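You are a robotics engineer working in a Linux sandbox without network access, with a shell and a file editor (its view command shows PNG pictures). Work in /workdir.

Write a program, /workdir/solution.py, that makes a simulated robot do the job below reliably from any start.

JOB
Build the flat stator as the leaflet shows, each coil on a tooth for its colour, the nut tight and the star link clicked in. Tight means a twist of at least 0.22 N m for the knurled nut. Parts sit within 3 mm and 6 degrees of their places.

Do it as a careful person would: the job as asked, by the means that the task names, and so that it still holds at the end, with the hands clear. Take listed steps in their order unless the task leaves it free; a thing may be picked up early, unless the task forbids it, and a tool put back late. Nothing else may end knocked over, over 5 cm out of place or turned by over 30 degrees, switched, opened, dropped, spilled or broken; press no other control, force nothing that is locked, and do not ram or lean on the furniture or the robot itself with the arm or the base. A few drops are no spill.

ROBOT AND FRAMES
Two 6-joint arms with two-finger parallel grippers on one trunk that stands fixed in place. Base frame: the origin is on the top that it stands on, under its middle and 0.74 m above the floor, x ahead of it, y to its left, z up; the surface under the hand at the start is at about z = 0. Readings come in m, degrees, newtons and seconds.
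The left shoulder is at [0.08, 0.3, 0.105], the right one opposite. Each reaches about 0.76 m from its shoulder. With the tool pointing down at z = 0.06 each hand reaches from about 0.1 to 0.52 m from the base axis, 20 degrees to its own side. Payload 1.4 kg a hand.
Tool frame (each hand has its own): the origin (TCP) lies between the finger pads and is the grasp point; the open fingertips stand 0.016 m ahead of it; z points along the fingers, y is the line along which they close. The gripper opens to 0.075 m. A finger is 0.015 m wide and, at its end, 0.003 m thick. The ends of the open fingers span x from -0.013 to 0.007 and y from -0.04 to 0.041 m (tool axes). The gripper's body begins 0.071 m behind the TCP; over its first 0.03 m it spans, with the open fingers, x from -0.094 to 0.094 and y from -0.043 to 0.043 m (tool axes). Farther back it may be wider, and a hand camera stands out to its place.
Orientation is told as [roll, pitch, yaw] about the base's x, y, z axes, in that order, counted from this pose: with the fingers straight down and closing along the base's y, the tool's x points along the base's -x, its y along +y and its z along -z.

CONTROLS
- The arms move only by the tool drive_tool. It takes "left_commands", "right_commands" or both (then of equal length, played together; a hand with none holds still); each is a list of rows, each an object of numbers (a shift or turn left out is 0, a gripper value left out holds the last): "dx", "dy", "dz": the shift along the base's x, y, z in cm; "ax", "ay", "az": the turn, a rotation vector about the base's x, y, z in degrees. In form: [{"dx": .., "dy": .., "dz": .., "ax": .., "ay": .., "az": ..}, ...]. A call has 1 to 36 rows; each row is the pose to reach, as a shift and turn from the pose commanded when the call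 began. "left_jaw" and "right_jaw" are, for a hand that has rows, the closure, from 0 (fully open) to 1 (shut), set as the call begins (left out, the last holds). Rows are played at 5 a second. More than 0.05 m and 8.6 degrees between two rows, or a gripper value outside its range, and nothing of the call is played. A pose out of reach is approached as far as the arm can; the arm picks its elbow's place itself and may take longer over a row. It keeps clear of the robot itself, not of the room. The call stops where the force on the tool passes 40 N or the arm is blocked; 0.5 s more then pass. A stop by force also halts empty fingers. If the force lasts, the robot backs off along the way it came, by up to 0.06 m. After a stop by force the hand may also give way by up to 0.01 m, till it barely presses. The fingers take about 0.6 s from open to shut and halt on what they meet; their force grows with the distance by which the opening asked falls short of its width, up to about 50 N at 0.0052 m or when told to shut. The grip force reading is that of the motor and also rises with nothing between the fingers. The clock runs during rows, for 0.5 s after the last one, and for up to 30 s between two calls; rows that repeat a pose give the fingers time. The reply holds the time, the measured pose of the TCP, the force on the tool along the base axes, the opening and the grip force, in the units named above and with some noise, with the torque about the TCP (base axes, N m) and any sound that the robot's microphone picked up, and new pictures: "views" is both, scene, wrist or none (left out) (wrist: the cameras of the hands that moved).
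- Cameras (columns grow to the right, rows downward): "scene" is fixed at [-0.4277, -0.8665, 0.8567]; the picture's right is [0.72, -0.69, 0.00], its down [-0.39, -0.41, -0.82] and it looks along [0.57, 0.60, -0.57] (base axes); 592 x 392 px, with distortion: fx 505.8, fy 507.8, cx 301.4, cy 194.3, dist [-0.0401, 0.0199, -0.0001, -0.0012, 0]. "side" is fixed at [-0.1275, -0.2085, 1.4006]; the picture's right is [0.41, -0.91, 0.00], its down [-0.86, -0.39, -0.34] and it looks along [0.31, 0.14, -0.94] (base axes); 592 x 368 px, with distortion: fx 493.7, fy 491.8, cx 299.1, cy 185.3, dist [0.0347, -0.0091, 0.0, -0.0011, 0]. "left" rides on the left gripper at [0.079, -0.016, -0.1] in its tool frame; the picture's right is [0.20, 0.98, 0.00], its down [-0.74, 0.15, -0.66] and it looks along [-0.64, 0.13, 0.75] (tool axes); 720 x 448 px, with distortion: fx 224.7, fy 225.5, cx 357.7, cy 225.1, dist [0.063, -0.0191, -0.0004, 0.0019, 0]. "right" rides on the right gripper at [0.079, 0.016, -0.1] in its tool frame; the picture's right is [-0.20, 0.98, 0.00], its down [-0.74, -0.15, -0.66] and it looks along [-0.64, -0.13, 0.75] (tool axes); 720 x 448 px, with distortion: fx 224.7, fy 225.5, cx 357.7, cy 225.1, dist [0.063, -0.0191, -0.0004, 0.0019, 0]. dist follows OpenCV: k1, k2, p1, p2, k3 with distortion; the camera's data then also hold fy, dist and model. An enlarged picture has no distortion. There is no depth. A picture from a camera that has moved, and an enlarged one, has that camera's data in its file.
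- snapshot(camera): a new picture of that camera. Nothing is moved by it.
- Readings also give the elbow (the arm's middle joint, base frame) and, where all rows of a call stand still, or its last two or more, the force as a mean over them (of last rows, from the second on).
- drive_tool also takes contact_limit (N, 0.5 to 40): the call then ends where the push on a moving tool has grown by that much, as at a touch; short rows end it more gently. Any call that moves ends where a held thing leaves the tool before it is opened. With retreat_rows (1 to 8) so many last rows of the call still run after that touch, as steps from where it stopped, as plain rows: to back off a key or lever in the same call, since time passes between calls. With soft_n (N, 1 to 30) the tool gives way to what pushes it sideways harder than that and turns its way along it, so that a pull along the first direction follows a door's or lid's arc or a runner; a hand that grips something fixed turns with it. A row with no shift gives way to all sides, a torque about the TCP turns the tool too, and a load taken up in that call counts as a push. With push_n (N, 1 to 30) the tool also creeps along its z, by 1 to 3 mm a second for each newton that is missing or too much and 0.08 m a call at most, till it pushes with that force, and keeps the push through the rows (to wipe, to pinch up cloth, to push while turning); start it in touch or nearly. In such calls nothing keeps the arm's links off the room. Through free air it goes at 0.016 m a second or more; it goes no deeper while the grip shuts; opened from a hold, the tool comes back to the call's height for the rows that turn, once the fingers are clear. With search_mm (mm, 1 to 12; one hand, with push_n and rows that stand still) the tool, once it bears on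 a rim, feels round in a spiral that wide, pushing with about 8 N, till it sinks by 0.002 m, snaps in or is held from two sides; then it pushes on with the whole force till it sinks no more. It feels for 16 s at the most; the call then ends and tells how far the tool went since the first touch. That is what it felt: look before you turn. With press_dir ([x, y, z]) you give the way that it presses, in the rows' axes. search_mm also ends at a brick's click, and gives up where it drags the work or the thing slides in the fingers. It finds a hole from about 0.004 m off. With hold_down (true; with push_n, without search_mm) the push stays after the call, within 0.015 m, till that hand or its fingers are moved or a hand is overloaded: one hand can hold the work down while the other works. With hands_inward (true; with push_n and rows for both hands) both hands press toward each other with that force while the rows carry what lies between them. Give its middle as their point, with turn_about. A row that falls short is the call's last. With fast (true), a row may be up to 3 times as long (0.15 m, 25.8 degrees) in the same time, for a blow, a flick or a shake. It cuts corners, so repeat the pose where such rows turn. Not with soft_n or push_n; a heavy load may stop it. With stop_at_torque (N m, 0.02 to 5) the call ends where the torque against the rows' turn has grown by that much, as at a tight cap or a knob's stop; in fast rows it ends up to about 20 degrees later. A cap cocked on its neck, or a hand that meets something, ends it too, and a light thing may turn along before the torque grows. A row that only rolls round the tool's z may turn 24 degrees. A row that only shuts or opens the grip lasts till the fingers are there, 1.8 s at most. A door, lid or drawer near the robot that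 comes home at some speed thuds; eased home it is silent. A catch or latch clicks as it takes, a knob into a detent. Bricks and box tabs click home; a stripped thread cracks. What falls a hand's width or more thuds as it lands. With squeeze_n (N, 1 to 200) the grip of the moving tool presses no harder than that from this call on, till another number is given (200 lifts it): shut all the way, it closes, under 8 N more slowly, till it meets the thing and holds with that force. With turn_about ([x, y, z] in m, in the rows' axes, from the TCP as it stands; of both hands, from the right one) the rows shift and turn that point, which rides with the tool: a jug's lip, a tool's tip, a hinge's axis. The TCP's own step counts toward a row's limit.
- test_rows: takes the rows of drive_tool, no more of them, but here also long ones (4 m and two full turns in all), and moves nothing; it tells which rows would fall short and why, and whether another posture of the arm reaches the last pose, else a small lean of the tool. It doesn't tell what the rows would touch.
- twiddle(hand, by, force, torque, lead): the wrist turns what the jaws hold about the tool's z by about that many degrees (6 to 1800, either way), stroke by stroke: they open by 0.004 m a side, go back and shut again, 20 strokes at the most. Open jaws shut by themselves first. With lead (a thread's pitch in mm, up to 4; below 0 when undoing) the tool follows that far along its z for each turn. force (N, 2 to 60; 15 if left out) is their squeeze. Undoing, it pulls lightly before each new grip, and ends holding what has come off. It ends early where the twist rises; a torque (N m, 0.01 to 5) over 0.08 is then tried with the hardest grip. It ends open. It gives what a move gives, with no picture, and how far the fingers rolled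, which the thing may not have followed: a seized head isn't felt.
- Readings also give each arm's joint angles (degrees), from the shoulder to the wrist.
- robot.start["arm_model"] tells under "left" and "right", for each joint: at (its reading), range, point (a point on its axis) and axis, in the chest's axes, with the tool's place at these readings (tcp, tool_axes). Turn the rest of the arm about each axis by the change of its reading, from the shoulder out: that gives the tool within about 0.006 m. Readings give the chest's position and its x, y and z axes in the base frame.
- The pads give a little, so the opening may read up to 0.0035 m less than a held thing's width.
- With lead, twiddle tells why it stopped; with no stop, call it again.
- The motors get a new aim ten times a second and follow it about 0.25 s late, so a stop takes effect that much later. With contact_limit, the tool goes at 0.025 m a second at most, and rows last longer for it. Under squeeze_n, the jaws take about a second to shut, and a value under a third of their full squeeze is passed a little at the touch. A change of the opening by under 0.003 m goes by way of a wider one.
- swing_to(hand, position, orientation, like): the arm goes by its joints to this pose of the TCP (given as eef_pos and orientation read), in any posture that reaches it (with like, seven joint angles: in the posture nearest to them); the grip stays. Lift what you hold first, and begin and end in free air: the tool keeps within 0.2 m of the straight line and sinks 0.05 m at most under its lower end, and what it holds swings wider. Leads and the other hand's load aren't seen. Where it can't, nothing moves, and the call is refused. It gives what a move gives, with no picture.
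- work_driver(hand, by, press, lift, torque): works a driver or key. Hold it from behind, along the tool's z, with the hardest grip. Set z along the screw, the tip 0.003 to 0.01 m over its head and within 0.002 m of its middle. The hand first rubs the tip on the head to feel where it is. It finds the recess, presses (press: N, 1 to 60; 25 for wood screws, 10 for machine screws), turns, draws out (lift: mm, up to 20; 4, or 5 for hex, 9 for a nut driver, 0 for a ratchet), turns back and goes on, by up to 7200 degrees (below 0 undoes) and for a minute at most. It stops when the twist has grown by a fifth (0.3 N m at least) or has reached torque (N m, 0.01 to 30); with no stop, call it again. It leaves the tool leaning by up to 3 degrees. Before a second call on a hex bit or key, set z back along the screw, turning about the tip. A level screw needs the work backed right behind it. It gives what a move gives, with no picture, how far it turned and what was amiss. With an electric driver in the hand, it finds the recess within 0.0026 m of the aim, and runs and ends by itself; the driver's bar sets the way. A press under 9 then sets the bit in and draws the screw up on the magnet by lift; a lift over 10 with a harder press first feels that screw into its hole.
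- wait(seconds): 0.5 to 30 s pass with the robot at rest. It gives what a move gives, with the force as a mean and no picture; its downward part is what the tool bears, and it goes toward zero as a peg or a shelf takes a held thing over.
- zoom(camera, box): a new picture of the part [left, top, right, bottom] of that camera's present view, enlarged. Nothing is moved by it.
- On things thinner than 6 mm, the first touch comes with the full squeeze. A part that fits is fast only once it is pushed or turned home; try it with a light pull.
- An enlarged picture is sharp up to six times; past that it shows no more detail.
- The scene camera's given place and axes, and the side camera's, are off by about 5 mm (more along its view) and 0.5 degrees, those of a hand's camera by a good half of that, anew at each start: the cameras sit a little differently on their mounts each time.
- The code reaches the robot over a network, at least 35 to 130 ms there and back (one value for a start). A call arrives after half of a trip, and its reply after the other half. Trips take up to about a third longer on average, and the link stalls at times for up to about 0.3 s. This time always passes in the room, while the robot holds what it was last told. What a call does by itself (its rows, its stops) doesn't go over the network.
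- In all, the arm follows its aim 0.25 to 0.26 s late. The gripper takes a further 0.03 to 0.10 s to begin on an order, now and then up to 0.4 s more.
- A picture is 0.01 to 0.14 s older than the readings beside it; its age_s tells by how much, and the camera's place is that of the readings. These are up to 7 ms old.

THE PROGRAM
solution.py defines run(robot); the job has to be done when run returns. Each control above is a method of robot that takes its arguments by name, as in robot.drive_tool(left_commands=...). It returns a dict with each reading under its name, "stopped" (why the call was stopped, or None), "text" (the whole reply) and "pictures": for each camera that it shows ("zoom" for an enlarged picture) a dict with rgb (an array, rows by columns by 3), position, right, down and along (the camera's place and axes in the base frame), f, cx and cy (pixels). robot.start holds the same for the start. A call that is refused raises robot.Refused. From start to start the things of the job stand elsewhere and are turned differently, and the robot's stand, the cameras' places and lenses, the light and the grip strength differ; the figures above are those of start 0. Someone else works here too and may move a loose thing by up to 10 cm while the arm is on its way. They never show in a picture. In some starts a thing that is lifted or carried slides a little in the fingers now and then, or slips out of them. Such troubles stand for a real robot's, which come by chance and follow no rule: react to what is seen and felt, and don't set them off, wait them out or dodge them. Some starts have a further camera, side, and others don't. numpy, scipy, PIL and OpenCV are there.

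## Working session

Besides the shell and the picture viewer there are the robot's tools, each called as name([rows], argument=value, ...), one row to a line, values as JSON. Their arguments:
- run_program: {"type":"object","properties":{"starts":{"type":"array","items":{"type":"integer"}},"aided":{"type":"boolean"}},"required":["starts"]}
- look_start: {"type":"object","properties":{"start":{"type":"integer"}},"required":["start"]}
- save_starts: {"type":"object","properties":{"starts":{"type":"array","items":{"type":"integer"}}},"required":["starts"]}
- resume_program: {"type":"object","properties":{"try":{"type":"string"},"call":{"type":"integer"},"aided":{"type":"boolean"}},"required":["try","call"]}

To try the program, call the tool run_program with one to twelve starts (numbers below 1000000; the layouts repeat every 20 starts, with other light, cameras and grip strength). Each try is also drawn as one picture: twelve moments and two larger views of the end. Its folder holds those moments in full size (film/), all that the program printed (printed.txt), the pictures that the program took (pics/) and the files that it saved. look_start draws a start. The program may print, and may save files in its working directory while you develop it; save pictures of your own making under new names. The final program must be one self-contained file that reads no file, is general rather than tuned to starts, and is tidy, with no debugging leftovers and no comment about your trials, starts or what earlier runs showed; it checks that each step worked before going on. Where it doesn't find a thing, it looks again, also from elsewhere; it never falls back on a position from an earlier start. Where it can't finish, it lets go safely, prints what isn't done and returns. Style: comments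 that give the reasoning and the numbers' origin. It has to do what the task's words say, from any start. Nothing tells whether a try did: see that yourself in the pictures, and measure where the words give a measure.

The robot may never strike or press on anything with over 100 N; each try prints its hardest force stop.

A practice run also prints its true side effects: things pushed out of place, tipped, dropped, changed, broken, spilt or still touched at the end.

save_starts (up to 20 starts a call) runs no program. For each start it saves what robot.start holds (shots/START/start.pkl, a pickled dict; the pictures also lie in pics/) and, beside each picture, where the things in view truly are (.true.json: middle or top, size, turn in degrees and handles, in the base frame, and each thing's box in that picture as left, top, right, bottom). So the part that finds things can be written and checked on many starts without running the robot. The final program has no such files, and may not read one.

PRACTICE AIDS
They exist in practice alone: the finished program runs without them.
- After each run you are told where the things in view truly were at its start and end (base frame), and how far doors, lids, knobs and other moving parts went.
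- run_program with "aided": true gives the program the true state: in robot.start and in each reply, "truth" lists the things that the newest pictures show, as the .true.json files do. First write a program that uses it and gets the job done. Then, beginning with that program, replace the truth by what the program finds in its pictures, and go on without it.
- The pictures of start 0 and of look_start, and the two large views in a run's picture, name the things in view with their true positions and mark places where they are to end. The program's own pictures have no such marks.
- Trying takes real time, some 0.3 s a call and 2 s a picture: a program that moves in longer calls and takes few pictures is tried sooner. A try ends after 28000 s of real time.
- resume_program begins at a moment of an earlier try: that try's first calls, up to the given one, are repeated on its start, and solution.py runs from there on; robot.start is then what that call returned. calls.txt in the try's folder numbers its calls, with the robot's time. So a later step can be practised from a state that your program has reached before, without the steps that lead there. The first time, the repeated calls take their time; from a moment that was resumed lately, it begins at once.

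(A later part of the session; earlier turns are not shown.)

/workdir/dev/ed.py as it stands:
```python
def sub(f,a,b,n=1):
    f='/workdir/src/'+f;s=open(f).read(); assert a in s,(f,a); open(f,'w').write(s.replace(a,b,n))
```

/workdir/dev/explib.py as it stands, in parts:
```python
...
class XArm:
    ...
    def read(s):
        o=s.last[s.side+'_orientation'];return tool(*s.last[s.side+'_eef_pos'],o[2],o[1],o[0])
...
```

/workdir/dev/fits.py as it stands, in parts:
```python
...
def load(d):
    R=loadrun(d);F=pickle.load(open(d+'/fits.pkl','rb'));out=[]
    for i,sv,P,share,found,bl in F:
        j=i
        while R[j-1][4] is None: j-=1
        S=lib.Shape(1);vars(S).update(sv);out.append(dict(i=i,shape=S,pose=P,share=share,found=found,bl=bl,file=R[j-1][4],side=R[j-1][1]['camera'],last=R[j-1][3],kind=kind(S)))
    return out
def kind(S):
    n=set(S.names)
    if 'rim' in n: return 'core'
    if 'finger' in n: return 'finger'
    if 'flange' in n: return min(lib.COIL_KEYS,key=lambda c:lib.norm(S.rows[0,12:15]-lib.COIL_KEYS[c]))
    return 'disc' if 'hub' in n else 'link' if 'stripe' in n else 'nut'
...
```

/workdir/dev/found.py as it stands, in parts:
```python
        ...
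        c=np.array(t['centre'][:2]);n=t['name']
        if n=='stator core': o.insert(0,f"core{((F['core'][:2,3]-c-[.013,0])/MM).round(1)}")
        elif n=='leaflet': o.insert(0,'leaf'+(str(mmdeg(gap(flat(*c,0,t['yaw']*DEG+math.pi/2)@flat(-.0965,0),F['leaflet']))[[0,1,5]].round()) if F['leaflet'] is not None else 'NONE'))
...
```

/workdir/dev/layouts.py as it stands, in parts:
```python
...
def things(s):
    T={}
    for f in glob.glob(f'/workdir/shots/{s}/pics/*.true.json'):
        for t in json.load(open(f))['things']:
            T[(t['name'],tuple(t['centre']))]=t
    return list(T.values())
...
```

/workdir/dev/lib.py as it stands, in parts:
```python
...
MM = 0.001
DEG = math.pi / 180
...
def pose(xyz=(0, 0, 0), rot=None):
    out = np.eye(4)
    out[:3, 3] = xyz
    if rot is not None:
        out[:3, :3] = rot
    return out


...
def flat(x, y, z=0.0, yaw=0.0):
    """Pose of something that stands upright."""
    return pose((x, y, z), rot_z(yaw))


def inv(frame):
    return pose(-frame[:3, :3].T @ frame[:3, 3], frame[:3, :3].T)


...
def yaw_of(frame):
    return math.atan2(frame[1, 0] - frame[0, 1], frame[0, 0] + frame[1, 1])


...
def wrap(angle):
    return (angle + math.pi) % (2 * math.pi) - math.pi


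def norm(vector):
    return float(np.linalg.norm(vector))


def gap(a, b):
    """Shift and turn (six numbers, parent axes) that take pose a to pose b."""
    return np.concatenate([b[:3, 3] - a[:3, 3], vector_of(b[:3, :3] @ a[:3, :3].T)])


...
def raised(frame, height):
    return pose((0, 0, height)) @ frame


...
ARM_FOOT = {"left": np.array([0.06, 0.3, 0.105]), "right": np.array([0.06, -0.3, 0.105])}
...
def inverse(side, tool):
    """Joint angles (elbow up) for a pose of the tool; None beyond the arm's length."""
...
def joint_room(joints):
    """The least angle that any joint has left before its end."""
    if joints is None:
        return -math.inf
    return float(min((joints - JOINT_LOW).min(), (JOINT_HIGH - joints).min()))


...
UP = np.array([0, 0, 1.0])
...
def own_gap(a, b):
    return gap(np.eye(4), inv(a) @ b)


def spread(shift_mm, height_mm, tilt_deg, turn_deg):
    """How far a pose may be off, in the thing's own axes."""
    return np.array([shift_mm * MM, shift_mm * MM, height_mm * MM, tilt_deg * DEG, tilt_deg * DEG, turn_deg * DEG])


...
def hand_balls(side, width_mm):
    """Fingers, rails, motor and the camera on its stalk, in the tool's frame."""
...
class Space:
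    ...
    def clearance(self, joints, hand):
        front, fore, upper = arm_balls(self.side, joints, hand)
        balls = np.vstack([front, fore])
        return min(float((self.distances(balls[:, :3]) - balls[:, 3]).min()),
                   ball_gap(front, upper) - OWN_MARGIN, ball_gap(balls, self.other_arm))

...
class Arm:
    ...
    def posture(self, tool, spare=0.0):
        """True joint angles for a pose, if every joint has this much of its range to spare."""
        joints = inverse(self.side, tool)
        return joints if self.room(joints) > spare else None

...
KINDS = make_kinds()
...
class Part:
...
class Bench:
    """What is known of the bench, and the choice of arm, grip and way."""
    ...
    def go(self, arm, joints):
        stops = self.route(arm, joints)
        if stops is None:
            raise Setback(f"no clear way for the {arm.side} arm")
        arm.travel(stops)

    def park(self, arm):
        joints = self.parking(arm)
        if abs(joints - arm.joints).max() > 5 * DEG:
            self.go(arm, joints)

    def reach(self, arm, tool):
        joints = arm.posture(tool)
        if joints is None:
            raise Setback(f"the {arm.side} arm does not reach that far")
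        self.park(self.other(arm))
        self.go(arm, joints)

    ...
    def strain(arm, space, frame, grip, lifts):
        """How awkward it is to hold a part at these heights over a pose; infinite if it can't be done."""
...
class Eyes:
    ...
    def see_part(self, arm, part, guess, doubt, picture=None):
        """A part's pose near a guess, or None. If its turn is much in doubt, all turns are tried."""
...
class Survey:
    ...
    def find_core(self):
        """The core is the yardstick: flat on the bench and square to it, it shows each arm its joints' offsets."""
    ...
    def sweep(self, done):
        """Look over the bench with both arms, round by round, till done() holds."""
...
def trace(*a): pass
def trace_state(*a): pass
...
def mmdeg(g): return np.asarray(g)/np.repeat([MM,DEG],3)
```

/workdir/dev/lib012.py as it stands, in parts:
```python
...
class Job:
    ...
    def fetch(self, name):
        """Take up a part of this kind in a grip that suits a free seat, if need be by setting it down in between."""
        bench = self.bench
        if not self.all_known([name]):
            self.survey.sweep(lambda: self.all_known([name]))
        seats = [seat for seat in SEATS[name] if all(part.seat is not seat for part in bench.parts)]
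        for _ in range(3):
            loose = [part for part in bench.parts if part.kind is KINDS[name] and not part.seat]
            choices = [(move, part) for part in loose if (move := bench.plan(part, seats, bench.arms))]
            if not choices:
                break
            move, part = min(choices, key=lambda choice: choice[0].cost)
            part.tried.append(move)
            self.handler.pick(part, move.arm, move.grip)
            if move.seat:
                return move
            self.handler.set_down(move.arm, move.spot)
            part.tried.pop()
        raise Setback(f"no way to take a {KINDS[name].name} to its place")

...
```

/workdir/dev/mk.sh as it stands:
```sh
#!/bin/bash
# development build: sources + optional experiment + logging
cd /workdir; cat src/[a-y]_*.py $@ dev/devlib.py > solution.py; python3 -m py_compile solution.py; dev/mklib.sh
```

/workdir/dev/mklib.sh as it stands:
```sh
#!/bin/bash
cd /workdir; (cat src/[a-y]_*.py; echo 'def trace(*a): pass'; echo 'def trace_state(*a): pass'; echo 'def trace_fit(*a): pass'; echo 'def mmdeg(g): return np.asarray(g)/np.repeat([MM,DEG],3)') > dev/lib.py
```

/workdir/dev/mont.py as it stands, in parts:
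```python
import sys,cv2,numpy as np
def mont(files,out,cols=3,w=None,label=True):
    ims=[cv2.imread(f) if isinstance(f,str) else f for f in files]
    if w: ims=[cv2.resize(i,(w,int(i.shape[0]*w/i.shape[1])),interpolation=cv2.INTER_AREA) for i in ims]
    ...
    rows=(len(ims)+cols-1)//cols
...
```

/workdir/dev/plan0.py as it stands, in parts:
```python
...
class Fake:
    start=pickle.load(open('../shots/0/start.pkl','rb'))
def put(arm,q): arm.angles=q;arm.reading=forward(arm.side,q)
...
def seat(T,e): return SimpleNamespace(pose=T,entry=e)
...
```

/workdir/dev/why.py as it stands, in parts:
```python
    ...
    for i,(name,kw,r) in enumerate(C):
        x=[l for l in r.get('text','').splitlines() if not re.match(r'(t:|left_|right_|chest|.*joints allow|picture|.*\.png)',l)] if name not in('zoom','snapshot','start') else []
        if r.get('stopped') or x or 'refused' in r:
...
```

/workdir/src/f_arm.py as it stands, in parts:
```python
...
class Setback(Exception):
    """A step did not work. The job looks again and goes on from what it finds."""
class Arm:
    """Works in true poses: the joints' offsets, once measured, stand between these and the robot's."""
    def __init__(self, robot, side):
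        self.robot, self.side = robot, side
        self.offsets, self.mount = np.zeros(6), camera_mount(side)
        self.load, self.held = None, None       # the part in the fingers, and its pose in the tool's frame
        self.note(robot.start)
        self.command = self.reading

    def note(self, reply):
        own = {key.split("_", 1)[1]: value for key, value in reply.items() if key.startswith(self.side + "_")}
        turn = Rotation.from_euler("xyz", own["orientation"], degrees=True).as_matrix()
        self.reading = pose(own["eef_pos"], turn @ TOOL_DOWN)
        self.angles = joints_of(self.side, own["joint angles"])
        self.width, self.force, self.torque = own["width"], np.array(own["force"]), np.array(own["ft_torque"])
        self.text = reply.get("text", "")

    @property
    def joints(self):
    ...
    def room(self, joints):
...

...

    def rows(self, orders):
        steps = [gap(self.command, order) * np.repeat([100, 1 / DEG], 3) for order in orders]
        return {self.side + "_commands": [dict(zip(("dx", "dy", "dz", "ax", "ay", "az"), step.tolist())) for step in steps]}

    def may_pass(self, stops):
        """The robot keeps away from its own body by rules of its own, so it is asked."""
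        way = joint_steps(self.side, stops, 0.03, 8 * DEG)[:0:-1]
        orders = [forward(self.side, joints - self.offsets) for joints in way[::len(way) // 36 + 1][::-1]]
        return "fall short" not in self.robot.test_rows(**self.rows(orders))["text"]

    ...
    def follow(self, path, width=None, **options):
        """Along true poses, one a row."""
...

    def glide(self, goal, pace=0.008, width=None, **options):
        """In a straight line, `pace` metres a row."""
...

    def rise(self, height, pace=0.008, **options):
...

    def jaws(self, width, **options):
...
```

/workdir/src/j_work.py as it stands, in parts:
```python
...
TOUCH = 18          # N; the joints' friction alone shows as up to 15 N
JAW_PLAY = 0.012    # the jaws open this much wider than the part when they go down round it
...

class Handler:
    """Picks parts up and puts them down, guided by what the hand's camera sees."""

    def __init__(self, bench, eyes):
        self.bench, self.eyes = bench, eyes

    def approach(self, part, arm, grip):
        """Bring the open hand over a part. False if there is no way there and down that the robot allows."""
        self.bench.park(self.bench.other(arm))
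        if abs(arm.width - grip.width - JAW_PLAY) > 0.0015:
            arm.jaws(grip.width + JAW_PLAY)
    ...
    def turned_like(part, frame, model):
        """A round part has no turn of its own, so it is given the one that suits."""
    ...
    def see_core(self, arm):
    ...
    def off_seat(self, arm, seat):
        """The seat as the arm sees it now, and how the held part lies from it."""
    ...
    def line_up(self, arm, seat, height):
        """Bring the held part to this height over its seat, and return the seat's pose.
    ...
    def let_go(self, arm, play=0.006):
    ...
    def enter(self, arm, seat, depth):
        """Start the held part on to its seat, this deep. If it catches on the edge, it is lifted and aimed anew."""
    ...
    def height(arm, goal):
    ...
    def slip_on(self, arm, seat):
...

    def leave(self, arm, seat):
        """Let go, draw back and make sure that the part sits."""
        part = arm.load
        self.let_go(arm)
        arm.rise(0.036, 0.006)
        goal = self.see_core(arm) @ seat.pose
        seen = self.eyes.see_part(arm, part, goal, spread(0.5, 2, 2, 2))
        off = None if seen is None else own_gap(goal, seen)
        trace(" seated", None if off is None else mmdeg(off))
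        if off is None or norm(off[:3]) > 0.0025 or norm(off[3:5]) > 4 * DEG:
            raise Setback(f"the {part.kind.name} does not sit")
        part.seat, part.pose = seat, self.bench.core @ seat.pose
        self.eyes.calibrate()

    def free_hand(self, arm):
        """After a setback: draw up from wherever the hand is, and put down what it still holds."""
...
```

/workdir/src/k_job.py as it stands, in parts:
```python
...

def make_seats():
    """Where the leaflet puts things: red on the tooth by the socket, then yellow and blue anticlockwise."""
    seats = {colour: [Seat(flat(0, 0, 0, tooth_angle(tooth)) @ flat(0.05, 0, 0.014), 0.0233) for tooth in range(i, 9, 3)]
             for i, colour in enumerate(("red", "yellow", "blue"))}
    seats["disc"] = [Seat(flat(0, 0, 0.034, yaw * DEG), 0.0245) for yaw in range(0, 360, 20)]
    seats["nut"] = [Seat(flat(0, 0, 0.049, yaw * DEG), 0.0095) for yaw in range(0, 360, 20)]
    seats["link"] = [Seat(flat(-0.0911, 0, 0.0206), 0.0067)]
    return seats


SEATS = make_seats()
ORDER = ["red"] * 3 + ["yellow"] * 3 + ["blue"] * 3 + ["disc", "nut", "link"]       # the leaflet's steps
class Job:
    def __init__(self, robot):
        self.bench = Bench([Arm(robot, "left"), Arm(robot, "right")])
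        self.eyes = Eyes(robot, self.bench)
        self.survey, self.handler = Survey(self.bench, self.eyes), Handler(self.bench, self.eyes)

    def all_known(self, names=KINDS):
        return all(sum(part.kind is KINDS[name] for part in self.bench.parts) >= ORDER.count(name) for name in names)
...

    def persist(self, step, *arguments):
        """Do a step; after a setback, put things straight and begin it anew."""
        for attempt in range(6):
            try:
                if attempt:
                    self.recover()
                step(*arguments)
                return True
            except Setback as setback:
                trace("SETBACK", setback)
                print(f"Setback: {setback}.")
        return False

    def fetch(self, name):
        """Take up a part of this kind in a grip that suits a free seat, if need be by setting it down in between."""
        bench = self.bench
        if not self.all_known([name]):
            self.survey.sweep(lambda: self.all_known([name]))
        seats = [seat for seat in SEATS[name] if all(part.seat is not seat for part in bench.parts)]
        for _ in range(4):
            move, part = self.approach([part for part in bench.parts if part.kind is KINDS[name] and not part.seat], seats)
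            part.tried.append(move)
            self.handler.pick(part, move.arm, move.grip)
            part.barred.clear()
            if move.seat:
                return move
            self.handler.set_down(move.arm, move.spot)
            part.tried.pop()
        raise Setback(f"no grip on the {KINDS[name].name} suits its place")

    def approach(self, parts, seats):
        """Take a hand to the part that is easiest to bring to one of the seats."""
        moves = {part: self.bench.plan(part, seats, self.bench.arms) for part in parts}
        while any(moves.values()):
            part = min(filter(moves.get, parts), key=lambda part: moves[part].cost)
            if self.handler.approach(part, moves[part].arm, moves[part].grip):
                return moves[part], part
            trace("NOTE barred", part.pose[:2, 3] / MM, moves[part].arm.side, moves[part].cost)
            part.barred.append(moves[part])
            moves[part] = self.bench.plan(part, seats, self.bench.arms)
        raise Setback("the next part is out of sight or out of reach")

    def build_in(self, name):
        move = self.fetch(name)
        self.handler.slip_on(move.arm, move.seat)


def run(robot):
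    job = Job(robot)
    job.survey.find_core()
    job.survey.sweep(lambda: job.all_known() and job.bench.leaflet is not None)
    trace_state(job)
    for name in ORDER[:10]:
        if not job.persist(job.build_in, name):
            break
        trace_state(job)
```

```bash
cd /workdir/dev; python3 -c "
import pickle
C=pickle.load(open('../runs/019_start2/log.pkl','rb'));print({k:v for k,v in C[39][2].items() if not k.startswith(('left','right','chest','text','truth'))})"
python3 - <<'E'
from ed import sub
sub('f_arm.py','''    def rows(self, orders):
        steps = [gap(self.command, order) * np.repeat([100, 1 / DEG], 3) for order in orders]
''','''    def rows(self, orders, unwind=False):
        steps = [gap(self.command, order) * np.repeat([100, 1 / DEG], 3) for order in orders]
        for last, step in zip(steps, steps[1:]):
            if unwind and norm(step[3:] - last[3:]) > 180:      # count on past half a turn
                step[3:] *= 1 - 360 / norm(step[3:])
''')
sub('f_arm.py','test_rows(**self.rows(orders))','test_rows(**self.rows(orders, unwind=True))')
sub('f_arm.py','''        self.text = reply.get("text", "")
''','''        self.text = reply.get("text", "")
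        self.sounds += str(reply.get("heard") or "")
''')
sub('f_arm.py','''        self.note(robot.start)
''','''        self.sounds = ""
        self.note(robot.start)
''')
sub('j_work.py','''    def leave(self, arm, seat):
        """Let go, draw back and make sure that the part sits."""
        part = arm.load
        self.let_go(arm)
        arm.rise''','''    def click_in(self, arm, seat):
        """The arm gives by a millimetre for each 3 N, so aiming 5 mm too deep pushes with about 15 N."""
        arm.sounds = ""
        goal = self.enter(arm, seat, 0.005)
        arm.rise(-0.005 - self.height(arm, goal), 0.0015)
        trace(" push", mmdeg(own_gap(goal, arm.tool @ arm.held)), arm.force, arm.sounds)
        if "snap" not in arm.sounds and "click" not in arm.sounds:
            if arm.rise(0.018, 0.002, contact_limit=TOUCH + 8):
                raise Setback(f"the {arm.load.kind.name} did not click in")
            arm.rise(-0.005 - self.height(arm, goal), 0.0015)       # it held against a pull, so it is fast
        arm.glide(raised(arm.tool, -0.001))
        self.leave(arm, seat)

    def leave(self, arm, seat):
        """Let go, draw back and make sure that the part sits."""
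        part = arm.load
        self.let_go(arm)
        arm.rise''')
sub('k_job.py','def fetch(self, name):','def fetch(self, name, arms):')
sub('k_job.py','''            move, part = self.approach([part for part in bench.parts if part.kind is KINDS[name] and not part.seat], seats)''','''            loose = [part for part in bench.parts if part.kind is KINDS[name] and not part.seat]
            move, part = self.approach(loose, seats, arms)''')
sub('k_job.py','def approach(self, parts, seats):','def approach(self, parts, seats, arms):')
sub('k_job.py','seats, self.bench.arms)','seats, arms)',2)
s=open('/workdir/src/k_job.py').read()
s=s[:s.index('    def build_in')]+'''    def build_in(self, name):
        if name == "nut":
            self.turner.start(self.fetch(name, self.turner.able_arms()).arm)
            return
        move = self.fetch(name, self.bench.arms)
        if name == "link":
            self.handler.click_in(move.arm, move.seat)
        else:
            self.handler.slip_on(move.arm, move.seat)

    def look_round(self):
        self.survey.find_core()
        self.survey.sweep(lambda: self.all_known() and self.bench.leaflet is not None)

    def steps(self):
        yield "finding the parts", self.look_round
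        for name in ORDER:
            yield "the " + KINDS[name].name, functools.partial(self.build_in, name)
            if name == "nut":
                yield "tightening the nut", self.turner.tighten

    def hands_away(self):
        for arm in self.bench.arms:
            self.handler.free_hand(arm)
        for arm in self.bench.arms:
            self.bench.park(arm)


def run(robot):
    job = Job(robot)
    steps = list(job.steps())
    while steps and job.persist(steps[0][1]):
        steps.pop(0)
        trace_state(job)
    if job.bench.core is not None:
        job.persist(job.hands_away)
    print("Not done: " + ", ".join(name for name, _ in steps) + "." if steps else "The stator is built.")
'''
s=s.replace('def persist(self, step, *arguments):','def persist(self, step):').replace('step(*arguments)','step()')
s=s.replace('''Handler(self.bench, self.eyes)
''','''Handler(self.bench, self.eyes)
        self.turner = NutTurner(self.bench, self.eyes, self.handler)
''',1)
a=s.index('def make_seats');b=s.index('ORDER = ')
seats=s[a:b];s=s[:a]+s[b:]
open('/workdir/src/l_job.py','w').write(s)
sub('j_work.py','''

class Handler:''','''

'''+seats+'''

class Handler:''')
E
rm ../src/k_job.py; cat > ../src/k_nut.py <<'E'


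# ----------------------------------------------------------------- the nut

THREAD = 0.00175        # the stud is an M12
TIGHT = 0.42            # N m beyond the wrist's friction; about twice what is asked, as the reading is rough
NUT_SEAT, NUT_GRIP = SEATS["nut"][0], KINDS["nut"].seat_grips[0]


class NutTurner:
    """Runs the nut down stroke by stroke.

    The wrist's last joint lies 44 mm beside the fingers, so a plain roll would
    wobble with that joint's offset. These strokes go round the stud as it is seen.
    """

    def __init__(self, bench, eyes, handler):
        self.bench, self.eyes, self.handler = bench, eyes, handler
        self.nut = None

    def stroke(self, arm):
        """The yaws of the nut between which this arm can turn it farthest, clockwise."""
        bench, outward = self.bench, self.bench.core[:3, 3] - ARM_FOOT[arm.side]
        space = bench.space(arm, self.nut, parked=True)

        def clear(yaw):
            frame = flat(*(bench.core @ NUT_SEAT.pose)[:3, 3], yaw)
            return bench.strain(arm, space, frame, NUT_GRIP, (0.003, NUT_SEAT.entry + 0.012)) < 1.5

        yaws = math.atan2(outward[1], outward[0]) - np.radians(np.arange(-115, 116, 10))
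        runs = [list(run) for free, run in itertools.groupby(yaws, clear) if free]
        longest = max(runs, key=len, default=[0.0])
        return longest[0], longest[-1]

    def able_arms(self):
        lengths = {arm: np.subtract(*self.stroke(arm)) for arm in self.bench.arms}
        return [arm for arm in lengths if lengths[arm] >= 0.7 * max(lengths.values())]

    @staticmethod
    def yaw_near(arm, stroke):
        middle = np.mean(stroke)
        return middle + wrap(yaw_of(arm.tool @ inv(NUT_GRIP.tool)) - middle)

    @staticmethod
    def turn(arm, centre, angle, pace=8, lead=THREAD, **options):
        """Clockwise round an upright axis, `pace` degrees a row, going down with the thread."""
        axis, start = flat(*centre), arm.aim
        angles = np.linspace(0, angle, int(abs(angle) / (pace * DEG)) + 2)[1:]
        return arm.follow([axis @ flat(0, 0, -lead * a / (2 * math.pi), -a) @ inv(axis) @ start for a in angles], **options)

    def start(self, arm):
        """Set the held nut on the stud, and turn it into the thread under a light push before letting go."""
        handler, stroke = self.handler, self.stroke(arm)
        arm.held = handler.turned_like(arm.load, arm.held, inv(NUT_GRIP.tool))
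        above = raised(flat(*(self.bench.core @ NUT_SEAT.pose)[:3, 3], stroke[0]), NUT_SEAT.entry + 0.012)
        self.bench.reach(arm, above @ inv(arm.held))
        goal = handler.line_up(arm, NUT_SEAT, NUT_SEAT.entry + 0.003)
        arm.rise(NUT_SEAT.entry - 0.002 - handler.height(arm, goal), 0.0015)
        if not self.turn(arm, goal[:3, 3], self.yaw_near(arm, stroke) - stroke[1], stop_at_torque=0.3):
            self.turn(arm, goal[:3, 3], self.yaw_near(arm, stroke) - stroke[0])
            raise Setback("the nut jams at the start of the thread")
        _, off = handler.off_seat(arm, NUT_SEAT)
        trace(" started", mmdeg(off), arm.force)
        if norm(off[:2]) > 0.002 or off[2] > NUT_SEAT.entry + 0.001:
            raise Setback("the nut has missed the thread")
        self.nut = arm.load
        handler.let_go(arm, JAW_PLAY)
        self.nut.seat = NUT_SEAT._replace(pose=raised(NUT_SEAT.pose, off[2]))

    def see_nut(self, arm):
        """The middle of the nut's underside, and how far it still has to go."""
        nut, core = self.nut, self.handler.see_core(arm)
        seen = self.eyes.see_part(arm, nut, core @ nut.seat.pose, spread(0.6, 3, 1, 1))
        if seen is None:
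            raise Setback("the nut can't be made out")
        nut.seat = nut.seat._replace(pose=flat(0, 0, (inv(core) @ seen)[2, 3]))
        nut.pose = core @ nut.seat.pose
        return nut.pose[:3, 3], nut.seat.pose[2, 3] - NUT_SEAT.pose[2, 3]

    def tighten(self):
        arm = min(self.able_arms(), key=lambda arm: norm(gap(arm.tool, self.nut.pose)[:3]))
        stroke, centre = self.stroke(arm), self.nut.pose[:3, 3]
        if norm((arm.tool @ inv(NUT_GRIP.tool))[:3, 3] - centre) > 0.01:
            arm.jaws(NUT_GRIP.width + JAW_PLAY)
            self.bench.reach(arm, raised(flat(*centre, stroke[1]), 0.025) @ NUT_GRIP.tool)
            centre, _ = self.see_nut(arm)
            arm.glide(flat(*centre, stroke[1]) @ NUT_GRIP.tool, contact_limit=TOUCH)
        for _ in range(int(9 * 2 * math.pi / max(stroke[0] - stroke[1], 1.0))):     # it needs a good five turns
            self.turn(arm, centre, self.yaw_near(arm, stroke) - stroke[0], lead=0)
            friction = abs(arm.torque[2])
            centre, left = self.see_nut(arm)
            arm.glide(flat(*centre, stroke[0]) @ NUT_GRIP.tool)
            # Within its last turn it is gripped hard and turned slowly, since a stop takes effect 0.25 s late.
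            nearly = left < THREAD
            arm.jaws(0, squeeze_n=200 if nearly else 20)
            free = self.turn(arm, centre, stroke[0] - stroke[1], 3 if nearly else 8, stop_at_torque=0.2)
            trace(" stroke", left / MM, free, (stroke[0] - self.yaw_near(arm, stroke)) / DEG, friction, arm.torque[2], arm.width / MM)
            tight = not free and left < 0.003 and self.pull_tight(arm, centre, friction)
            arm.jaws(NUT_GRIP.width + JAW_PLAY)
            if tight:
                arm.rise(0.03)
                return
        raise Setback("the nut won't come tight")

    def pull_tight(self, arm, centre, friction):
        """The wrist winds up by 0.15 N m a degree, so the twist is raised in steps of one degree."""
        arm.jaws(0, squeeze_n=200)
        for _ in range(15):
            if arm.room(arm.joints) < 3 * DEG:
                break
            self.turn(arm, centre, 1 * DEG)
            trace("  twist", arm.torque[2], mmdeg(gap(arm.tool, arm.aim))[5])
            if arm.torque[2] > TIGHT + friction:
                return True
        return False
E
cd ..; dev/mk.sh; cd dev; python3 - <<'E'
from util import *;from lib import *;from layouts import things
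class Fake: start=pickle.load(open('../shots/0/start.pkl','rb'))
for s in range(20):
    B=Bench([Arm(Fake,'left'),Arm(Fake,'right')])
    for t in things(s):
        c=t['centre'];n=t['name']
        if n=='stator core': B.core=flat(c[0]+.013,c[1])
        elif n=='leaflet': B.leaflet=flat(c[0],c[1],0,t['yaw']*DEG+math.pi/2)@flat(-.0965,0)
    p=Part(KINDS['disc'],B.core@SEATS['disc'][0].pose);B.parts.append(p)
    N=NutTurner(B,None,None);print(s,[round(np.subtract(*N.stroke(a))/DEG) for a in B.arms],end='; ')
E
```

```text
{'stopped': None, 't': 602.2, 'heard': 'snap', 'pictures': {}}
0 [0, 230]; 1 [230, 0]; 2 [230, 230]; 3 [0, 230]; 4 [0, 230]; 5 [230, 0]; 6 [230, 50]; 7 [60, 60]; 8 [0, 230]; 9 [0, 230]; 10 [230, 50]; 11 [0, 230]; 12 [60, 60]; 13 [0, 230]; 14 [0, 230]; 15 [0, 230]; 16 [0, 230]; 17 [60, 60]; 18 [0, 230]; 19 [0, 230]; 
```

```bash
cd /workdir/dev; python3 - <<'E'
from util import *;from lib import *
for cx,cy in((.368,0),(.368,-.05)):
  for z in(.049,.0585,.0615,.0705):
    o=np.array([cx,cy,0])-ARM_FOOT['right'];y0=math.atan2(o[1],o[0])
    Q=[inverse('right',flat(cx,cy,z,y0-t*DEG)@NUT_GRIP.tool) for t in range(-120,121,20)]
    print(cy,z,[round(joint_room(q)/DEG,1) for q in Q],np.degrees(Q[6]).round())
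print(pickle.load(open('../shots/0/start.pkl','rb'))['arm_model']['right'])
E
```

```text
0 0.049 [3.0, 14.5, 12.1, 9.5, 7.0, 5.2, 4.5, 5.2, 7.0, 9.5, 12.1, 14.5, 3.0] [ 44.  49. -43.  -7.   0.   0.]
0 0.0585 [3.0, 12.4, 9.9, 7.2, 4.6, 2.6, 1.9, 2.6, 4.6, 7.2, 9.9, 12.4, 3.0] [ 44.  50. -46.  -4.   0.   0.]
0 0.0615 [3.0, 11.7, 9.2, 6.5, 3.8, 1.8, 1.0, 1.8, 3.8, 6.5, 9.2, 11.7, 3.0] [ 44.  50. -47.  -3.   0.   0.]
0 0.0705 [3.0, 9.6, 7.0, 4.2, 1.3, -1.0, -1.9, -1.0, 1.3, 4.2, 7.0, 9.6, 3.0] [ 44.  51. -51.  -0.   0.   0.]
-0.05 0.049 [3.4, 18.9, 17.2, 15.4, 13.8, 12.7, 12.3, 12.7, 13.8, 15.4, 17.2, 18.9, 3.4] [ 39.  39. -25. -14.   0.  -0.]
-0.05 0.0585 [3.4, 16.8, 15.1, 13.3, 11.7, 10.5, 10.1, 10.5, 11.7, 13.3, 15.1, 16.8, 3.4] [ 39.  39. -27. -12.   0.  -0.]
-0.05 0.0615 [3.4, 16.1, 14.4, 12.6, 11.0, 9.9, 9.4, 9.9, 11.0, 12.6, 14.4, 16.1, 3.4] [ 39.  39. -27. -11.   0.  -0.]
-0.05 0.0705 [3.4, 14.2, 12.4, 10.6, 8.9, 7.7, 7.3, 7.7, 8.9, 10.6, 12.4, 14.2, 3.4] [ 39.  39. -30.  -9.   0.  -0.]
{'at': [0.21, 24.78, 0.0, 72.87, 82.46, 89.7, 0.52], 'range': [[-148.0, 173.0], [-88.0, 118.0], [0.0, 0.0], [2.0, 175.0], [-88.0, 88.0], [2.0, 178.0], [-118.0, 118.0]], 'point': [[0.06, -0.3, -0.0409], [0.08, -0.2999, 0.0], [0.08, -0.2999, 0.0], [0.1907, -0.2995, 0.2397], [0.4415, -0.2986, 0.2666], [0.4808, -0.2985, 0.1925], [0.4413, -0.2984, 0.1573]], 'axis': [[0.0, 0.0, 1.0], [-0.0036, 1.0, 0.0], [0.0, 0.0, 0.0], [-0.0036, 1.0, 0.0], [-0.0036, 1.0, 0.0], [-1.0, -0.0036, 0.0019], [-0.0019, 0.0053, -1.0]], 'slides': [False, False, False, False, False, False, False], 'tcp': [0.397, -0.2975, 0.0264], 'tool_axes': [[-1.0, 0.0055, 0.0019], [0.0055, 1.0, 0.0053], [-0.0019, 0.0053, -1.0]]}
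```

```bash
cd /workdir/dev; python3 - <<'E'
from ed import sub
s=open('/workdir/src/k_nut.py').read()
a=s.index('    def stroke(');b=s.index('    def able_arms')
s=s[:a]+'''    def stroke(self, arm, height=NUT_SEAT.entry, through=None):
        """The yaws between which this arm can turn the nut farthest, clockwise; if given, by way of one yaw."""
        centre, space = (self.bench.core @ NUT_SEAT.pose)[:3, 3] + UP * height, self.bench.space(arm, self.nut, parked=True)
        outward, hand = centre - ARM_FOOT[arm.side], hand_balls(arm.side, round((NUT_GRIP.width + JAW_PLAY) / MM))

        def clear(yaw):
            joints = arm.posture(flat(*centre, yaw) @ NUT_GRIP.tool, 2 * DEG)
            return joints is not None and space.clearance(joints, hand) > 0

        yaws = math.atan2(outward[1], outward[0]) - np.radians(np.arange(-115, 116, 5))
        runs = [list(run) for free, run in itertools.groupby(yaws, clear) if free]
        best = max(runs, key=lambda run: (through is not None and run[-1] < through < run[0], len(run)), default=[0.0])
        return best[0], best[-1]

'''+s[b:]
open('/workdir/src/k_nut.py','w').write(s)
sub('k_nut.py','''            arm.glide(flat(*centre, stroke[0]) @ NUT_GRIP.tool)
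''','''            arm.glide(flat(*centre, stroke[0]) @ NUT_GRIP.tool)
''')
sub('k_nut.py','''                return
        raise Setback("the nut won't come tight")''','''                return
            stroke = self.stroke(arm, left, np.mean(stroke))
        raise Setback("the nut won't come tight")''')
sub('k_nut.py','''            if tight:
                arm.rise(0.03)
''','''            if tight:
                self.turn(arm, centre, self.yaw_near(arm, stroke) - stroke[0], lead=0)      # the wrist can rise best from here
                arm.rise(0.025)
''')
sub('k_nut.py','''raised(flat(*centre, stroke[1]), 0.025) @ NUT_GRIP.tool)''','''raised(flat(*centre, stroke[0]), 0.016) @ NUT_GRIP.tool)''')
sub('k_nut.py','''arm.glide(flat(*centre, stroke[1]) @ NUT_GRIP.tool, contact_limit=TOUCH)''','''arm.glide(flat(*centre, stroke[0]) @ NUT_GRIP.tool, contact_limit=TOUCH)''')
E
sed -i "s/if name not in('zoom','snapshot','start') else/if name not in('zoom','snapshot','start') and 'every row' not in r.get('text','') else/" why.py; ./mk.sh
```

```text
(no output)
```

run_program(starts=[6,8,9,10,11,12,13,17], aided=true)

```text
start 6: the program ran to its end; ended at 708 s after 529 calls; force stops 0; side effects: none; picture: runs/020_start6/film.png
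truly, at the start (base frame, m): coil middle [0.431, 0.186, 0.01], turned 35.0 degrees; coil middle [0.124, 0.06, 0.01], turned 59.0 degrees; coil middle [0.141, 0.357, 0.01], turned -176.0 degrees; coil middle [0.313, -0.375, 0.01], turned -168.0 degrees; coil middle [0.395, 0.252, 0.01], turned -82.0 degrees; coil middle [0.196, -0.246, 0.01], turned 96.0 degrees; coil middle [0.124, 0.208, 0.01], turned 3.0 degrees; coil middle [0.291, 0.261, 0.01], turned -14.0 degrees; coil middle [0.404, -0.233, 0.01], turned 52.0 degrees; clamp disc middle [0.316, 0.399, 0.008], turned -85.0 degrees; knurled nut middle [0.363, -0.134, 0.007], turned -73.0 degrees; star link middle [0.359, -0.298, 0.012], turned 123.0 degrees; stator core middle [0.305, 0.05, 0.031], turned -90.0 degrees; leaflet middle [0.58, 0.067, 0.133], turned -90.0 degrees; work gloves middle [0.574, 0.498, 0.013], turned -82.0 degrees
truly, at the end (base frame, m): coil middle [0.343, 0.007, 0.024], turned -60.0 degrees; coil middle [0.309, 0.099, 0.024], turned 100.0 degrees; coil middle [0.31, 0.001, 0.024], turned -100.0 degrees; coil middle [0.268, 0.051, 0.024], turned 180.0 degrees; coil middle [0.365, 0.033, 0.024], turned -20.0 degrees; coil middle [0.364, 0.068, 0.024], turned 20.0 degrees; coil middle [0.343, 0.094, 0.024], turned 60.0 degrees; coil middle [0.28, 0.018, 0.024], turned -140.0 degrees; coil middle [0.28, 0.083, 0.024], turned 140.0 degrees; clamp disc middle [0.317, 0.051, 0.041], turned -47.0 degrees; knurled nut middle [0.318, 0.05, 0.056], turned 97.0 degrees; star link middle [0.227, 0.05, 0.033], turned -90.0 degrees; work gloves middle [0.574, 0.498, 0.013], turned -82.0 degrees; stator core middle [0.304, 0.05, 0.031], turned -90.0 degrees
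The stator is built.
calls 530 wall 887 cpu 39

start 8: the program ran to its end; ended at 350 s after 309 calls; force stops 0; side effects: none; picture: runs/020_start8/film.png
truly, at the start (base frame, m): coil middle [0.361, 0.267, 0.01], turned -167.0 degrees; coil middle [0.438, -0.15, 0.01], turned -8.0 degrees; coil middle [0.113, 0.024, 0.01], turned 103.0 degrees; coil middle [0.262, -0.305, 0.01], turned -152.0 degrees; coil middle [0.437, 0.02, 0.01], turned 9.0 degrees; coil middle [0.255, 0.008, 0.01], turned 132.0 degrees; coil middle [0.117, 0.158, 0.01], turned -37.0 degrees; coil middle [0.36, 0.026, 0.01], turned 160.0 degrees; coil middle [0.151, -0.26, 0.01], turned 78.0 degrees; clamp disc middle [0.404, 0.137, 0.008], turned 120.0 degrees; knurled nut middle [0.268, -0.495, 0.007], turned -92.0 degrees; star link middle [0.337, -0.393, 0.012], turned -140.0 degrees; leaflet middle [0.575, -0.213, 0.133], turned -90.0 degrees; stator core middle [0.305, -0.15, 0.031], turned -90.0 degrees; work gloves middle [0.574, 0.298, 0.013], turned -82.0 degrees
truly, at the end (base frame, m): coil middle [0.268, -0.15, 0.024], turned -180.0 degrees; coil middle [0.309, -0.101, 0.024], turned 100.0 degrees; coil middle [0.279, -0.118, 0.024], turned 140.0 degrees; coil middle [0.343, -0.194, 0.024], turned -60.0 degrees; coil middle [0.365, -0.167, 0.024], turned -20.0 degrees; coil middle [0.365, -0.133, 0.024], turned 20.0 degrees; coil middle [0.343, -0.107, 0.024], turned 60.0 degrees; coil middle [0.28, -0.182, 0.024], turned -140.0 degrees; coil middle [0.151, -0.26, 0.01], turned 78.0 degrees; clamp disc middle [0.404, 0.137, 0.008], turned 120.0 degrees; knurled nut middle [0.268, -0.495, 0.007], turned -92.0 degrees; star link middle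 [0.337, -0.393, 0.012], turned -140.0 degrees; work gloves middle [0.574, 0.298, 0.013], turned -82.0 degrees; stator core middle [0.305, -0.15, 0.031], turned -90.0 degrees; leaflet middle [0.575, -0.213, 0.133], turned -90.0 degrees
Setback: the next part is out of sight or out of reach.
Setback: the next part is out of sight or out of reach.
Setback: the next part is out of sight or out of reach.
Setback: the next part is out of sight or out of reach.
Setback: the next part is out of sight or out of reach.
Setback: the next part is out of sight or out of reach.
Not done: the blue coil, the clamp disc, the knurled nut, tightening the nut, the star link.
calls 310 wall 394 cpu 26

start 9: the program ran to its end; ended at 666 s after 520 calls; force stops 0; side effects: none; picture: runs/020_start9/film.png
truly, at the start (base frame, m): coil middle [0.212, -0.105, 0.01], turned -12.0 degrees; coil middle [0.501, -0.422, 0.01], turned -72.0 degrees; coil middle [0.132, 0.116, 0.01], turned 108.0 degrees; coil middle [0.614, -0.332, 0.01], turned -104.0 degrees; coil middle [0.268, 0.033, 0.01], turned 101.0 degrees; coil middle [0.136, -0.218, 0.01], turned 3.0 degrees; coil middle [0.136, -0.052, 0.01], turned 86.0 degrees; coil middle [0.393, 0.058, 0.01], turned 58.0 degrees; coil middle [0.418, -0.295, 0.01], turned 27.0 degrees; clamp disc middle [0.305, 0.305, 0.008], turned 137.0 degrees; knurled nut middle [0.377, -0.427, 0.007], turned -57.0 degrees; star link middle [0.492, -0.16, 0.012], turned -48.0 degrees; stator core middle [0.355, -0.1, 0.031], turned -90.0 degrees; work gloves middle [0.624, 0.348, 0.013], turned -82.0 degrees; leaflet middle [0.628, -0.077, 0.133], turned -89.0 degrees
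truly, at the end (base frame, m): coil middle [0.393, -0.143, 0.024], turned -60.0 degrees; coil middle [0.329, -0.133, 0.024], turned -140.0 degrees; coil middle [0.33, -0.068, 0.024], turned 140.0 degrees; coil middle [0.318, -0.101, 0.024], turned 180.0 degrees; coil middle [0.415, -0.117, 0.024], turned -20.0 degrees; coil middle [0.359, -0.149, 0.024], turned -100.0 degrees; coil middle [0.393, -0.057, 0.024], turned 60.0 degrees; coil middle [0.36, -0.05, 0.024], turned 100.0 degrees; coil middle [0.415, -0.083, 0.024], turned 20.0 degrees; clamp disc middle [0.368, -0.1, 0.041], turned 135.0 degrees; knurled nut middle [0.368, -0.1, 0.056], turned -22.0 degrees; star link middle [0.277, -0.1, 0.033], turned -89.0 degrees; work gloves middle [0.624, 0.348, 0.013], turned -82.0 degrees; stator core middle [0.354, -0.1, 0.031], turned -90.0 degrees
Setback: the fingers can't get down to the blue coil.
Setback: the fingers can't get down to the blue coil.
The stator is built.
calls 521 wall 819 cpu 34

start 10: the program ran to its end; ended at 638 s after 523 calls; force stops 0; side effects: none; picture: runs/020_start10/film.png
truly, at the start (base frame, m): coil middle [0.153, 0.225, 0.01], turned 64.0 degrees; coil middle [0.021, -0.125, 0.01], turned -123.0 degrees; coil middle [0.373, 0.207, 0.01], turned 141.0 degrees; coil middle [0.127, -0.179, 0.01], turned 118.0 degrees; coil middle [0.301, 0.418, 0.01], turned -50.0 degrees; coil middle [0.324, -0.237, 0.01], turned 96.0 degrees; coil middle [0.269, 0.328, 0.01], turned -62.0 degrees; coil middle [0.14, -0.021, 0.01], turned -4.0 degrees; coil middle [0.392, -0.11, 0.01], turned -110.0 degrees; clamp disc middle [0.383, 0.318, 0.008], turned -7.0 degrees; knurled nut middle [0.238, -0.113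, 0.007], turned 94.0 degrees; star link middle [0.306, -0.146, 0.012], turned -23.0 degrees; leaflet middle [0.57, 0.077, 0.133], turned -87.0 degrees; stator core middle [0.305, 0.05, 0.031], turned -90.0 degrees; work gloves middle [0.574, 0.498, 0.013], turned -82.0 degrees
truly, at the end (base frame, m): coil middle [0.343, 0.094, 0.024], turned 60.0 degrees; coil middle [0.31, 0.099, 0.024], turned 100.0 degrees; coil middle [0.365, 0.067, 0.024], turned 20.0 degrees; coil middle [0.268, 0.049, 0.024], turned -180.0 degrees; coil middle [0.365, 0.033, 0.024], turned -20.0 degrees; coil middle [0.28, 0.082, 0.024], turned 140.0 degrees; coil middle [0.343, 0.007, 0.024], turned -60.0 degrees; coil middle [0.279, 0.018, 0.024], turned -140.0 degrees; coil middle [0.309, 0.001, 0.024], turned -100.0 degrees; clamp disc middle [0.319, 0.05, 0.041], turned -10.0 degrees; knurled nut middle [0.318, 0.05, 0.056], turned 68.0 degrees; star link middle [0.227, 0.05, 0.033], turned -90.0 degrees; work gloves middle [0.574, 0.498, 0.013], turned -82.0 degrees; stator core middle [0.304, 0.05, 0.031], turned -90.0 degrees
Setback: the clamp disc has slipped.
The stator is built.
calls 524 wall 831 cpu 36

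start 11: the program ran to its end; ended at 962 s after 884 calls; force stops 0; side effects: none; picture: runs/020_start11/film.png
truly, at the start (base frame, m): coil middle [0.491, -0.086, 0.01], turned -15.0 degrees; coil middle [0.448, -0.296, 0.01], turned 122.0 degrees; coil middle [0.136, 0.073, 0.01], turned 173.0 degrees; coil middle [0.46, -0.366, 0.01], turned 157.0 degrees; coil middle [0.366, 0.046, 0.01], turned 36.0 degrees; coil middle [0.201, -0.096, 0.01], turned -158.0 degrees; coil middle [0.294, 0.084, 0.01], turned 36.0 degrees; coil middle [0.061, 0.133, 0.01], turned 13.0 degrees; coil middle [0.229, -0.458, 0.01], turned 50.0 degrees; clamp disc middle [0.415, 0.256, 0.008], turned 121.0 degrees; knurled nut middle [0.315, -0.321, 0.007], turned 145.0 degrees; star link middle [0.204, -0.196, 0.012], turned 48.0 degrees; stator core middle [0.355, -0.1, 0.031], turned -90.0 degrees; work gloves middle [0.624, 0.348, 0.013], turned -82.0 degrees; leaflet middle [0.634, -0.095, 0.133], turned -90.0 degrees
truly, at the end (base frame, m): coil middle [0.318, -0.1, 0.024], turned 180.0 degrees; coil middle [0.434, -0.225, 0.016], turned -169.0 degrees; coil middle [0.136, 0.073, 0.01], turned 173.0 degrees; coil middle [0.393, -0.056, 0.024], turned 60.0 degrees; coil middle [0.33, -0.131, 0.024], turned -140.0 degrees; coil middle [0.201, -0.096, 0.01], turned -158.0 degrees; coil middle [0.393, -0.143, 0.024], turned -60.0 degrees; coil middle [0.415, -0.116, 0.024], turned -20.0 degrees; coil middle [0.229, -0.458, 0.01], turned 50.0 degrees; clamp disc middle [0.415, 0.256, 0.008], turned 121.0 degrees; knurled nut middle [0.315, -0.321, 0.007], turned 145.0 degrees; star link middle [0.204, -0.196, 0.012], turned 48.0 degrees; work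 gloves middle [0.624, 0.348, 0.013], turned -82.0 degrees; stator core middle [0.355, -0.1, 0.031], turned -90.0 degrees
Setback: the red coil has slipped.
Setback: the right arm was stopped on its way.
Setback: the next part is out of sight or out of reach.
Setback: the next part is out of sight or out of reach.
Setback: the next part is out of sight or out of reach.
Setback: the next part is out of sight or out of reach.
Setback: the next part is out of sight or out of reach.
Setback: the next part is out of sight or out of reach.
Not done: the yellow coil, the blue coil, the blue coil, the blue coil, the clamp disc, the knurled nut, tightening the nut, the star link.
calls 885 wall 1179 cpu 229

start 12: the program ran to its end; ended at 739 s after 647 calls; force stops 0; side effects: none; picture: runs/020_start12/film.png
truly, at the start (base frame, m): coil middle [0.161, 0.221, 0.01], turned 162.0 degrees; coil middle [0.087, -0.107, 0.01], turned 99.0 degrees; coil middle [0.157, 0.048, 0.01], turned 27.0 degrees; coil middle [0.398, -0.202, 0.01], turned -34.0 degrees; coil middle [0.376, 0.134, 0.01], turned 116.0 degrees; coil middle [0.319, -0.159, 0.01], turned 70.0 degrees; coil middle [0.246, 0.373, 0.01], turned 109.0 degrees; coil middle [0.413, 0.222, 0.01], turned 94.0 degrees; coil middle [0.483, -0.237, 0.01], turned -10.0 degrees; clamp disc middle [0.346, 0.362, 0.008], turned 173.0 degrees; knurled nut middle [0.314, -0.316, 0.007], turned 146.0 degrees; star link middle [0.3, -0.425, 0.012], turned -88.0 degrees; work gloves middle [0.624, 0.448, 0.013], turned -82.0 degrees; stator core middle [0.355, 0.0, 0.031], turned -90.0 degrees; leaflet middle [0.632, 0.0, 0.133], turned -90.0 degrees
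truly, at the end (base frame, m): coil middle [0.318, 0.0, 0.024], turned 180.0 degrees; coil middle [0.329, -0.033, 0.024], turned -140.0 degrees; coil middle [0.33, 0.032, 0.024], turned 140.0 degrees; coil middle [0.392, -0.044, 0.024], turned -60.0 degrees; coil middle [0.414, -0.018, 0.024], turned -20.0 degrees; coil middle [0.414, 0.016, 0.024], turned 20.0 degrees; coil middle [0.393, 0.042, 0.024], turned 60.0 degrees; coil middle [0.359, 0.048, 0.024], turned 100.0 degrees; coil middle [0.358, -0.049, 0.024], turned -100.0 degrees; clamp disc middle [0.367, -0.001, 0.041], turned -148.0 degrees; knurled nut middle [0.367, -0.001, 0.056], turned -34.0 degrees; star link middle [0.276, -0.001, 0.033], turned -90.0 degrees; work gloves middle [0.624, 0.448, 0.013], turned -82.0 degrees
Setback: the star link won't go on.
The stator is built.
calls 648 wall 1001 cpu 37

start 13: the program ran to its end; ended at 653 s after 503 calls; force stops 0; side effects: none; picture: runs/020_start13/film.png
truly, at the start (base frame, m): coil middle [0.172, -0.051, 0.01], turned 65.0 degrees; coil middle [0.191, -0.224, 0.01], turned -80.0 degrees; coil middle [0.18, 0.045, 0.01], turned -15.0 degrees; coil middle [0.518, -0.418, 0.01], turned 99.0 degrees; coil middle [0.397, 0.328, 0.01], turned 82.0 degrees; coil middle [0.291, -0.398, 0.01], turned 120.0 degrees; coil middle [0.203, 0.151, 0.01], turned 163.0 degrees; coil middle [0.398, 0.245, 0.01], turned 73.0 degrees; coil middle [0.432, -0.44, 0.01], turned -138.0 degrees; clamp disc middle [0.258, 0.275, 0.008], turned -153.0 degrees; knurled nut middle [0.32, -0.483, 0.007], turned 110.0 degrees; star link middle [0.32, -0.241, 0.012], turned -54.0 degrees; stator core middle [0.355, -0.1, 0.031],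 turned -90.0 degrees; work gloves middle [0.624, 0.348, 0.013], turned -82.0 degrees; leaflet middle [0.591, -0.089, 0.133], turned -96.0 degrees
truly, at the end (base frame, m): coil middle [0.318, -0.1, 0.024], turned 180.0 degrees; coil middle [0.329, -0.133, 0.024], turned -140.0 degrees; coil middle [0.359, -0.15, 0.024], turned -100.0 degrees; coil middle [0.393, -0.057, 0.024], turned 60.0 degrees; coil middle [0.415, -0.117, 0.024], turned -20.0 degrees; coil middle [0.33, -0.068, 0.024], turned 140.0 degrees; coil middle [0.393, -0.144, 0.024], turned -60.0 degrees; coil middle [0.359, -0.05, 0.024], turned 100.0 degrees; coil middle [0.415, -0.083, 0.024], turned 20.0 degrees; clamp disc middle [0.368, -0.101, 0.041], turned -13.0 degrees; knurled nut middle [0.368, -0.1, 0.056], turned -159.0 degrees; star link middle [0.277, -0.1, 0.033], turned -90.0 degrees; work gloves middle [0.624, 0.348, 0.013], turned -82.0 degrees; stator core middle [0.354, -0.1, 0.031], turned -90.0 degrees
The stator is built.
calls 504 wall 839 cpu 32

start 17: the program ran to its end; ended at 846 s after 622 calls; force stops 0; side effects: none; picture: runs/020_start17/film.png
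truly, at the start (base frame, m): coil middle [0.311, 0.288, 0.01], turned 118.0 degrees; coil middle [0.169, -0.043, 0.01], turned 126.0 degrees; coil middle [0.237, 0.321, 0.01], turned -121.0 degrees; coil middle [0.17, -0.212, 0.01], turned 165.0 degrees; coil middle [0.45, 0.218, 0.01], turned 135.0 degrees; coil middle [0.291, -0.152, 0.01], turned 170.0 degrees; coil middle [0.207, 0.222, 0.01], turned 14.0 degrees; coil middle [0.345, 0.17, 0.01], turned 146.0 degrees; coil middle [0.404, -0.259, 0.01], turned -66.0 degrees; clamp disc middle [0.439, 0.324, 0.008], turned -76.0 degrees; knurled nut middle [0.493, 0.073, 0.007], turned -163.0 degrees; star link middle [0.465, -0.168, 0.012], turned -179.0 degrees; work gloves middle [0.624, 0.448, 0.013], turned -82.0 degrees; stator core middle [0.355, 0.0, 0.031], turned -90.0 degrees; leaflet middle [0.632, 0.0, 0.133], turned -90.0 degrees
truly, at the end (base frame, m): coil middle [0.393, -0.043, 0.024], turned -60.0 degrees; coil middle [0.36, 0.049, 0.024], turned 100.0 degrees; coil middle [0.237, 0.321, 0.01], turned -121.0 degrees; coil middle [0.318, -0.001, 0.024], turned -180.0 degrees; coil middle [0.415, -0.017, 0.024], turned -20.0 degrees; coil middle [0.291, -0.152, 0.01], turned 170.0 degrees; coil middle [0.392, 0.043, 0.024], turned 60.0 degrees; coil middle [0.345, 0.17, 0.01], turned 146.0 degrees; coil middle [0.404, -0.259, 0.01], turned -66.0 degrees; clamp disc middle [0.439, 0.324, 0.008], turned -76.0 degrees; knurled nut middle [0.493, 0.073, 0.007], turned -163.0 degrees; star link middle [0.465, -0.168, 0.012], turned -179.0 degrees; work gloves middle [0.624, 0.448, 0.013], turned -82.0 degrees
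Setback: the next part is out of sight or out of reach.
Setback: the next part is out of sight or out of reach.
Setback: the next part is out of sight or out of reach.
Setback: the next part is out of sight or out of reach.
Setback: the next part is out of sight or out of reach.
Setback: the next part is out of sight or out of reach.
Not done: the yellow coil, the blue coil, the blue coil, the blue coil, the clamp disc, the knurled nut, tightening the nut, the star link.
calls 623 wall 911 cpu 177
```

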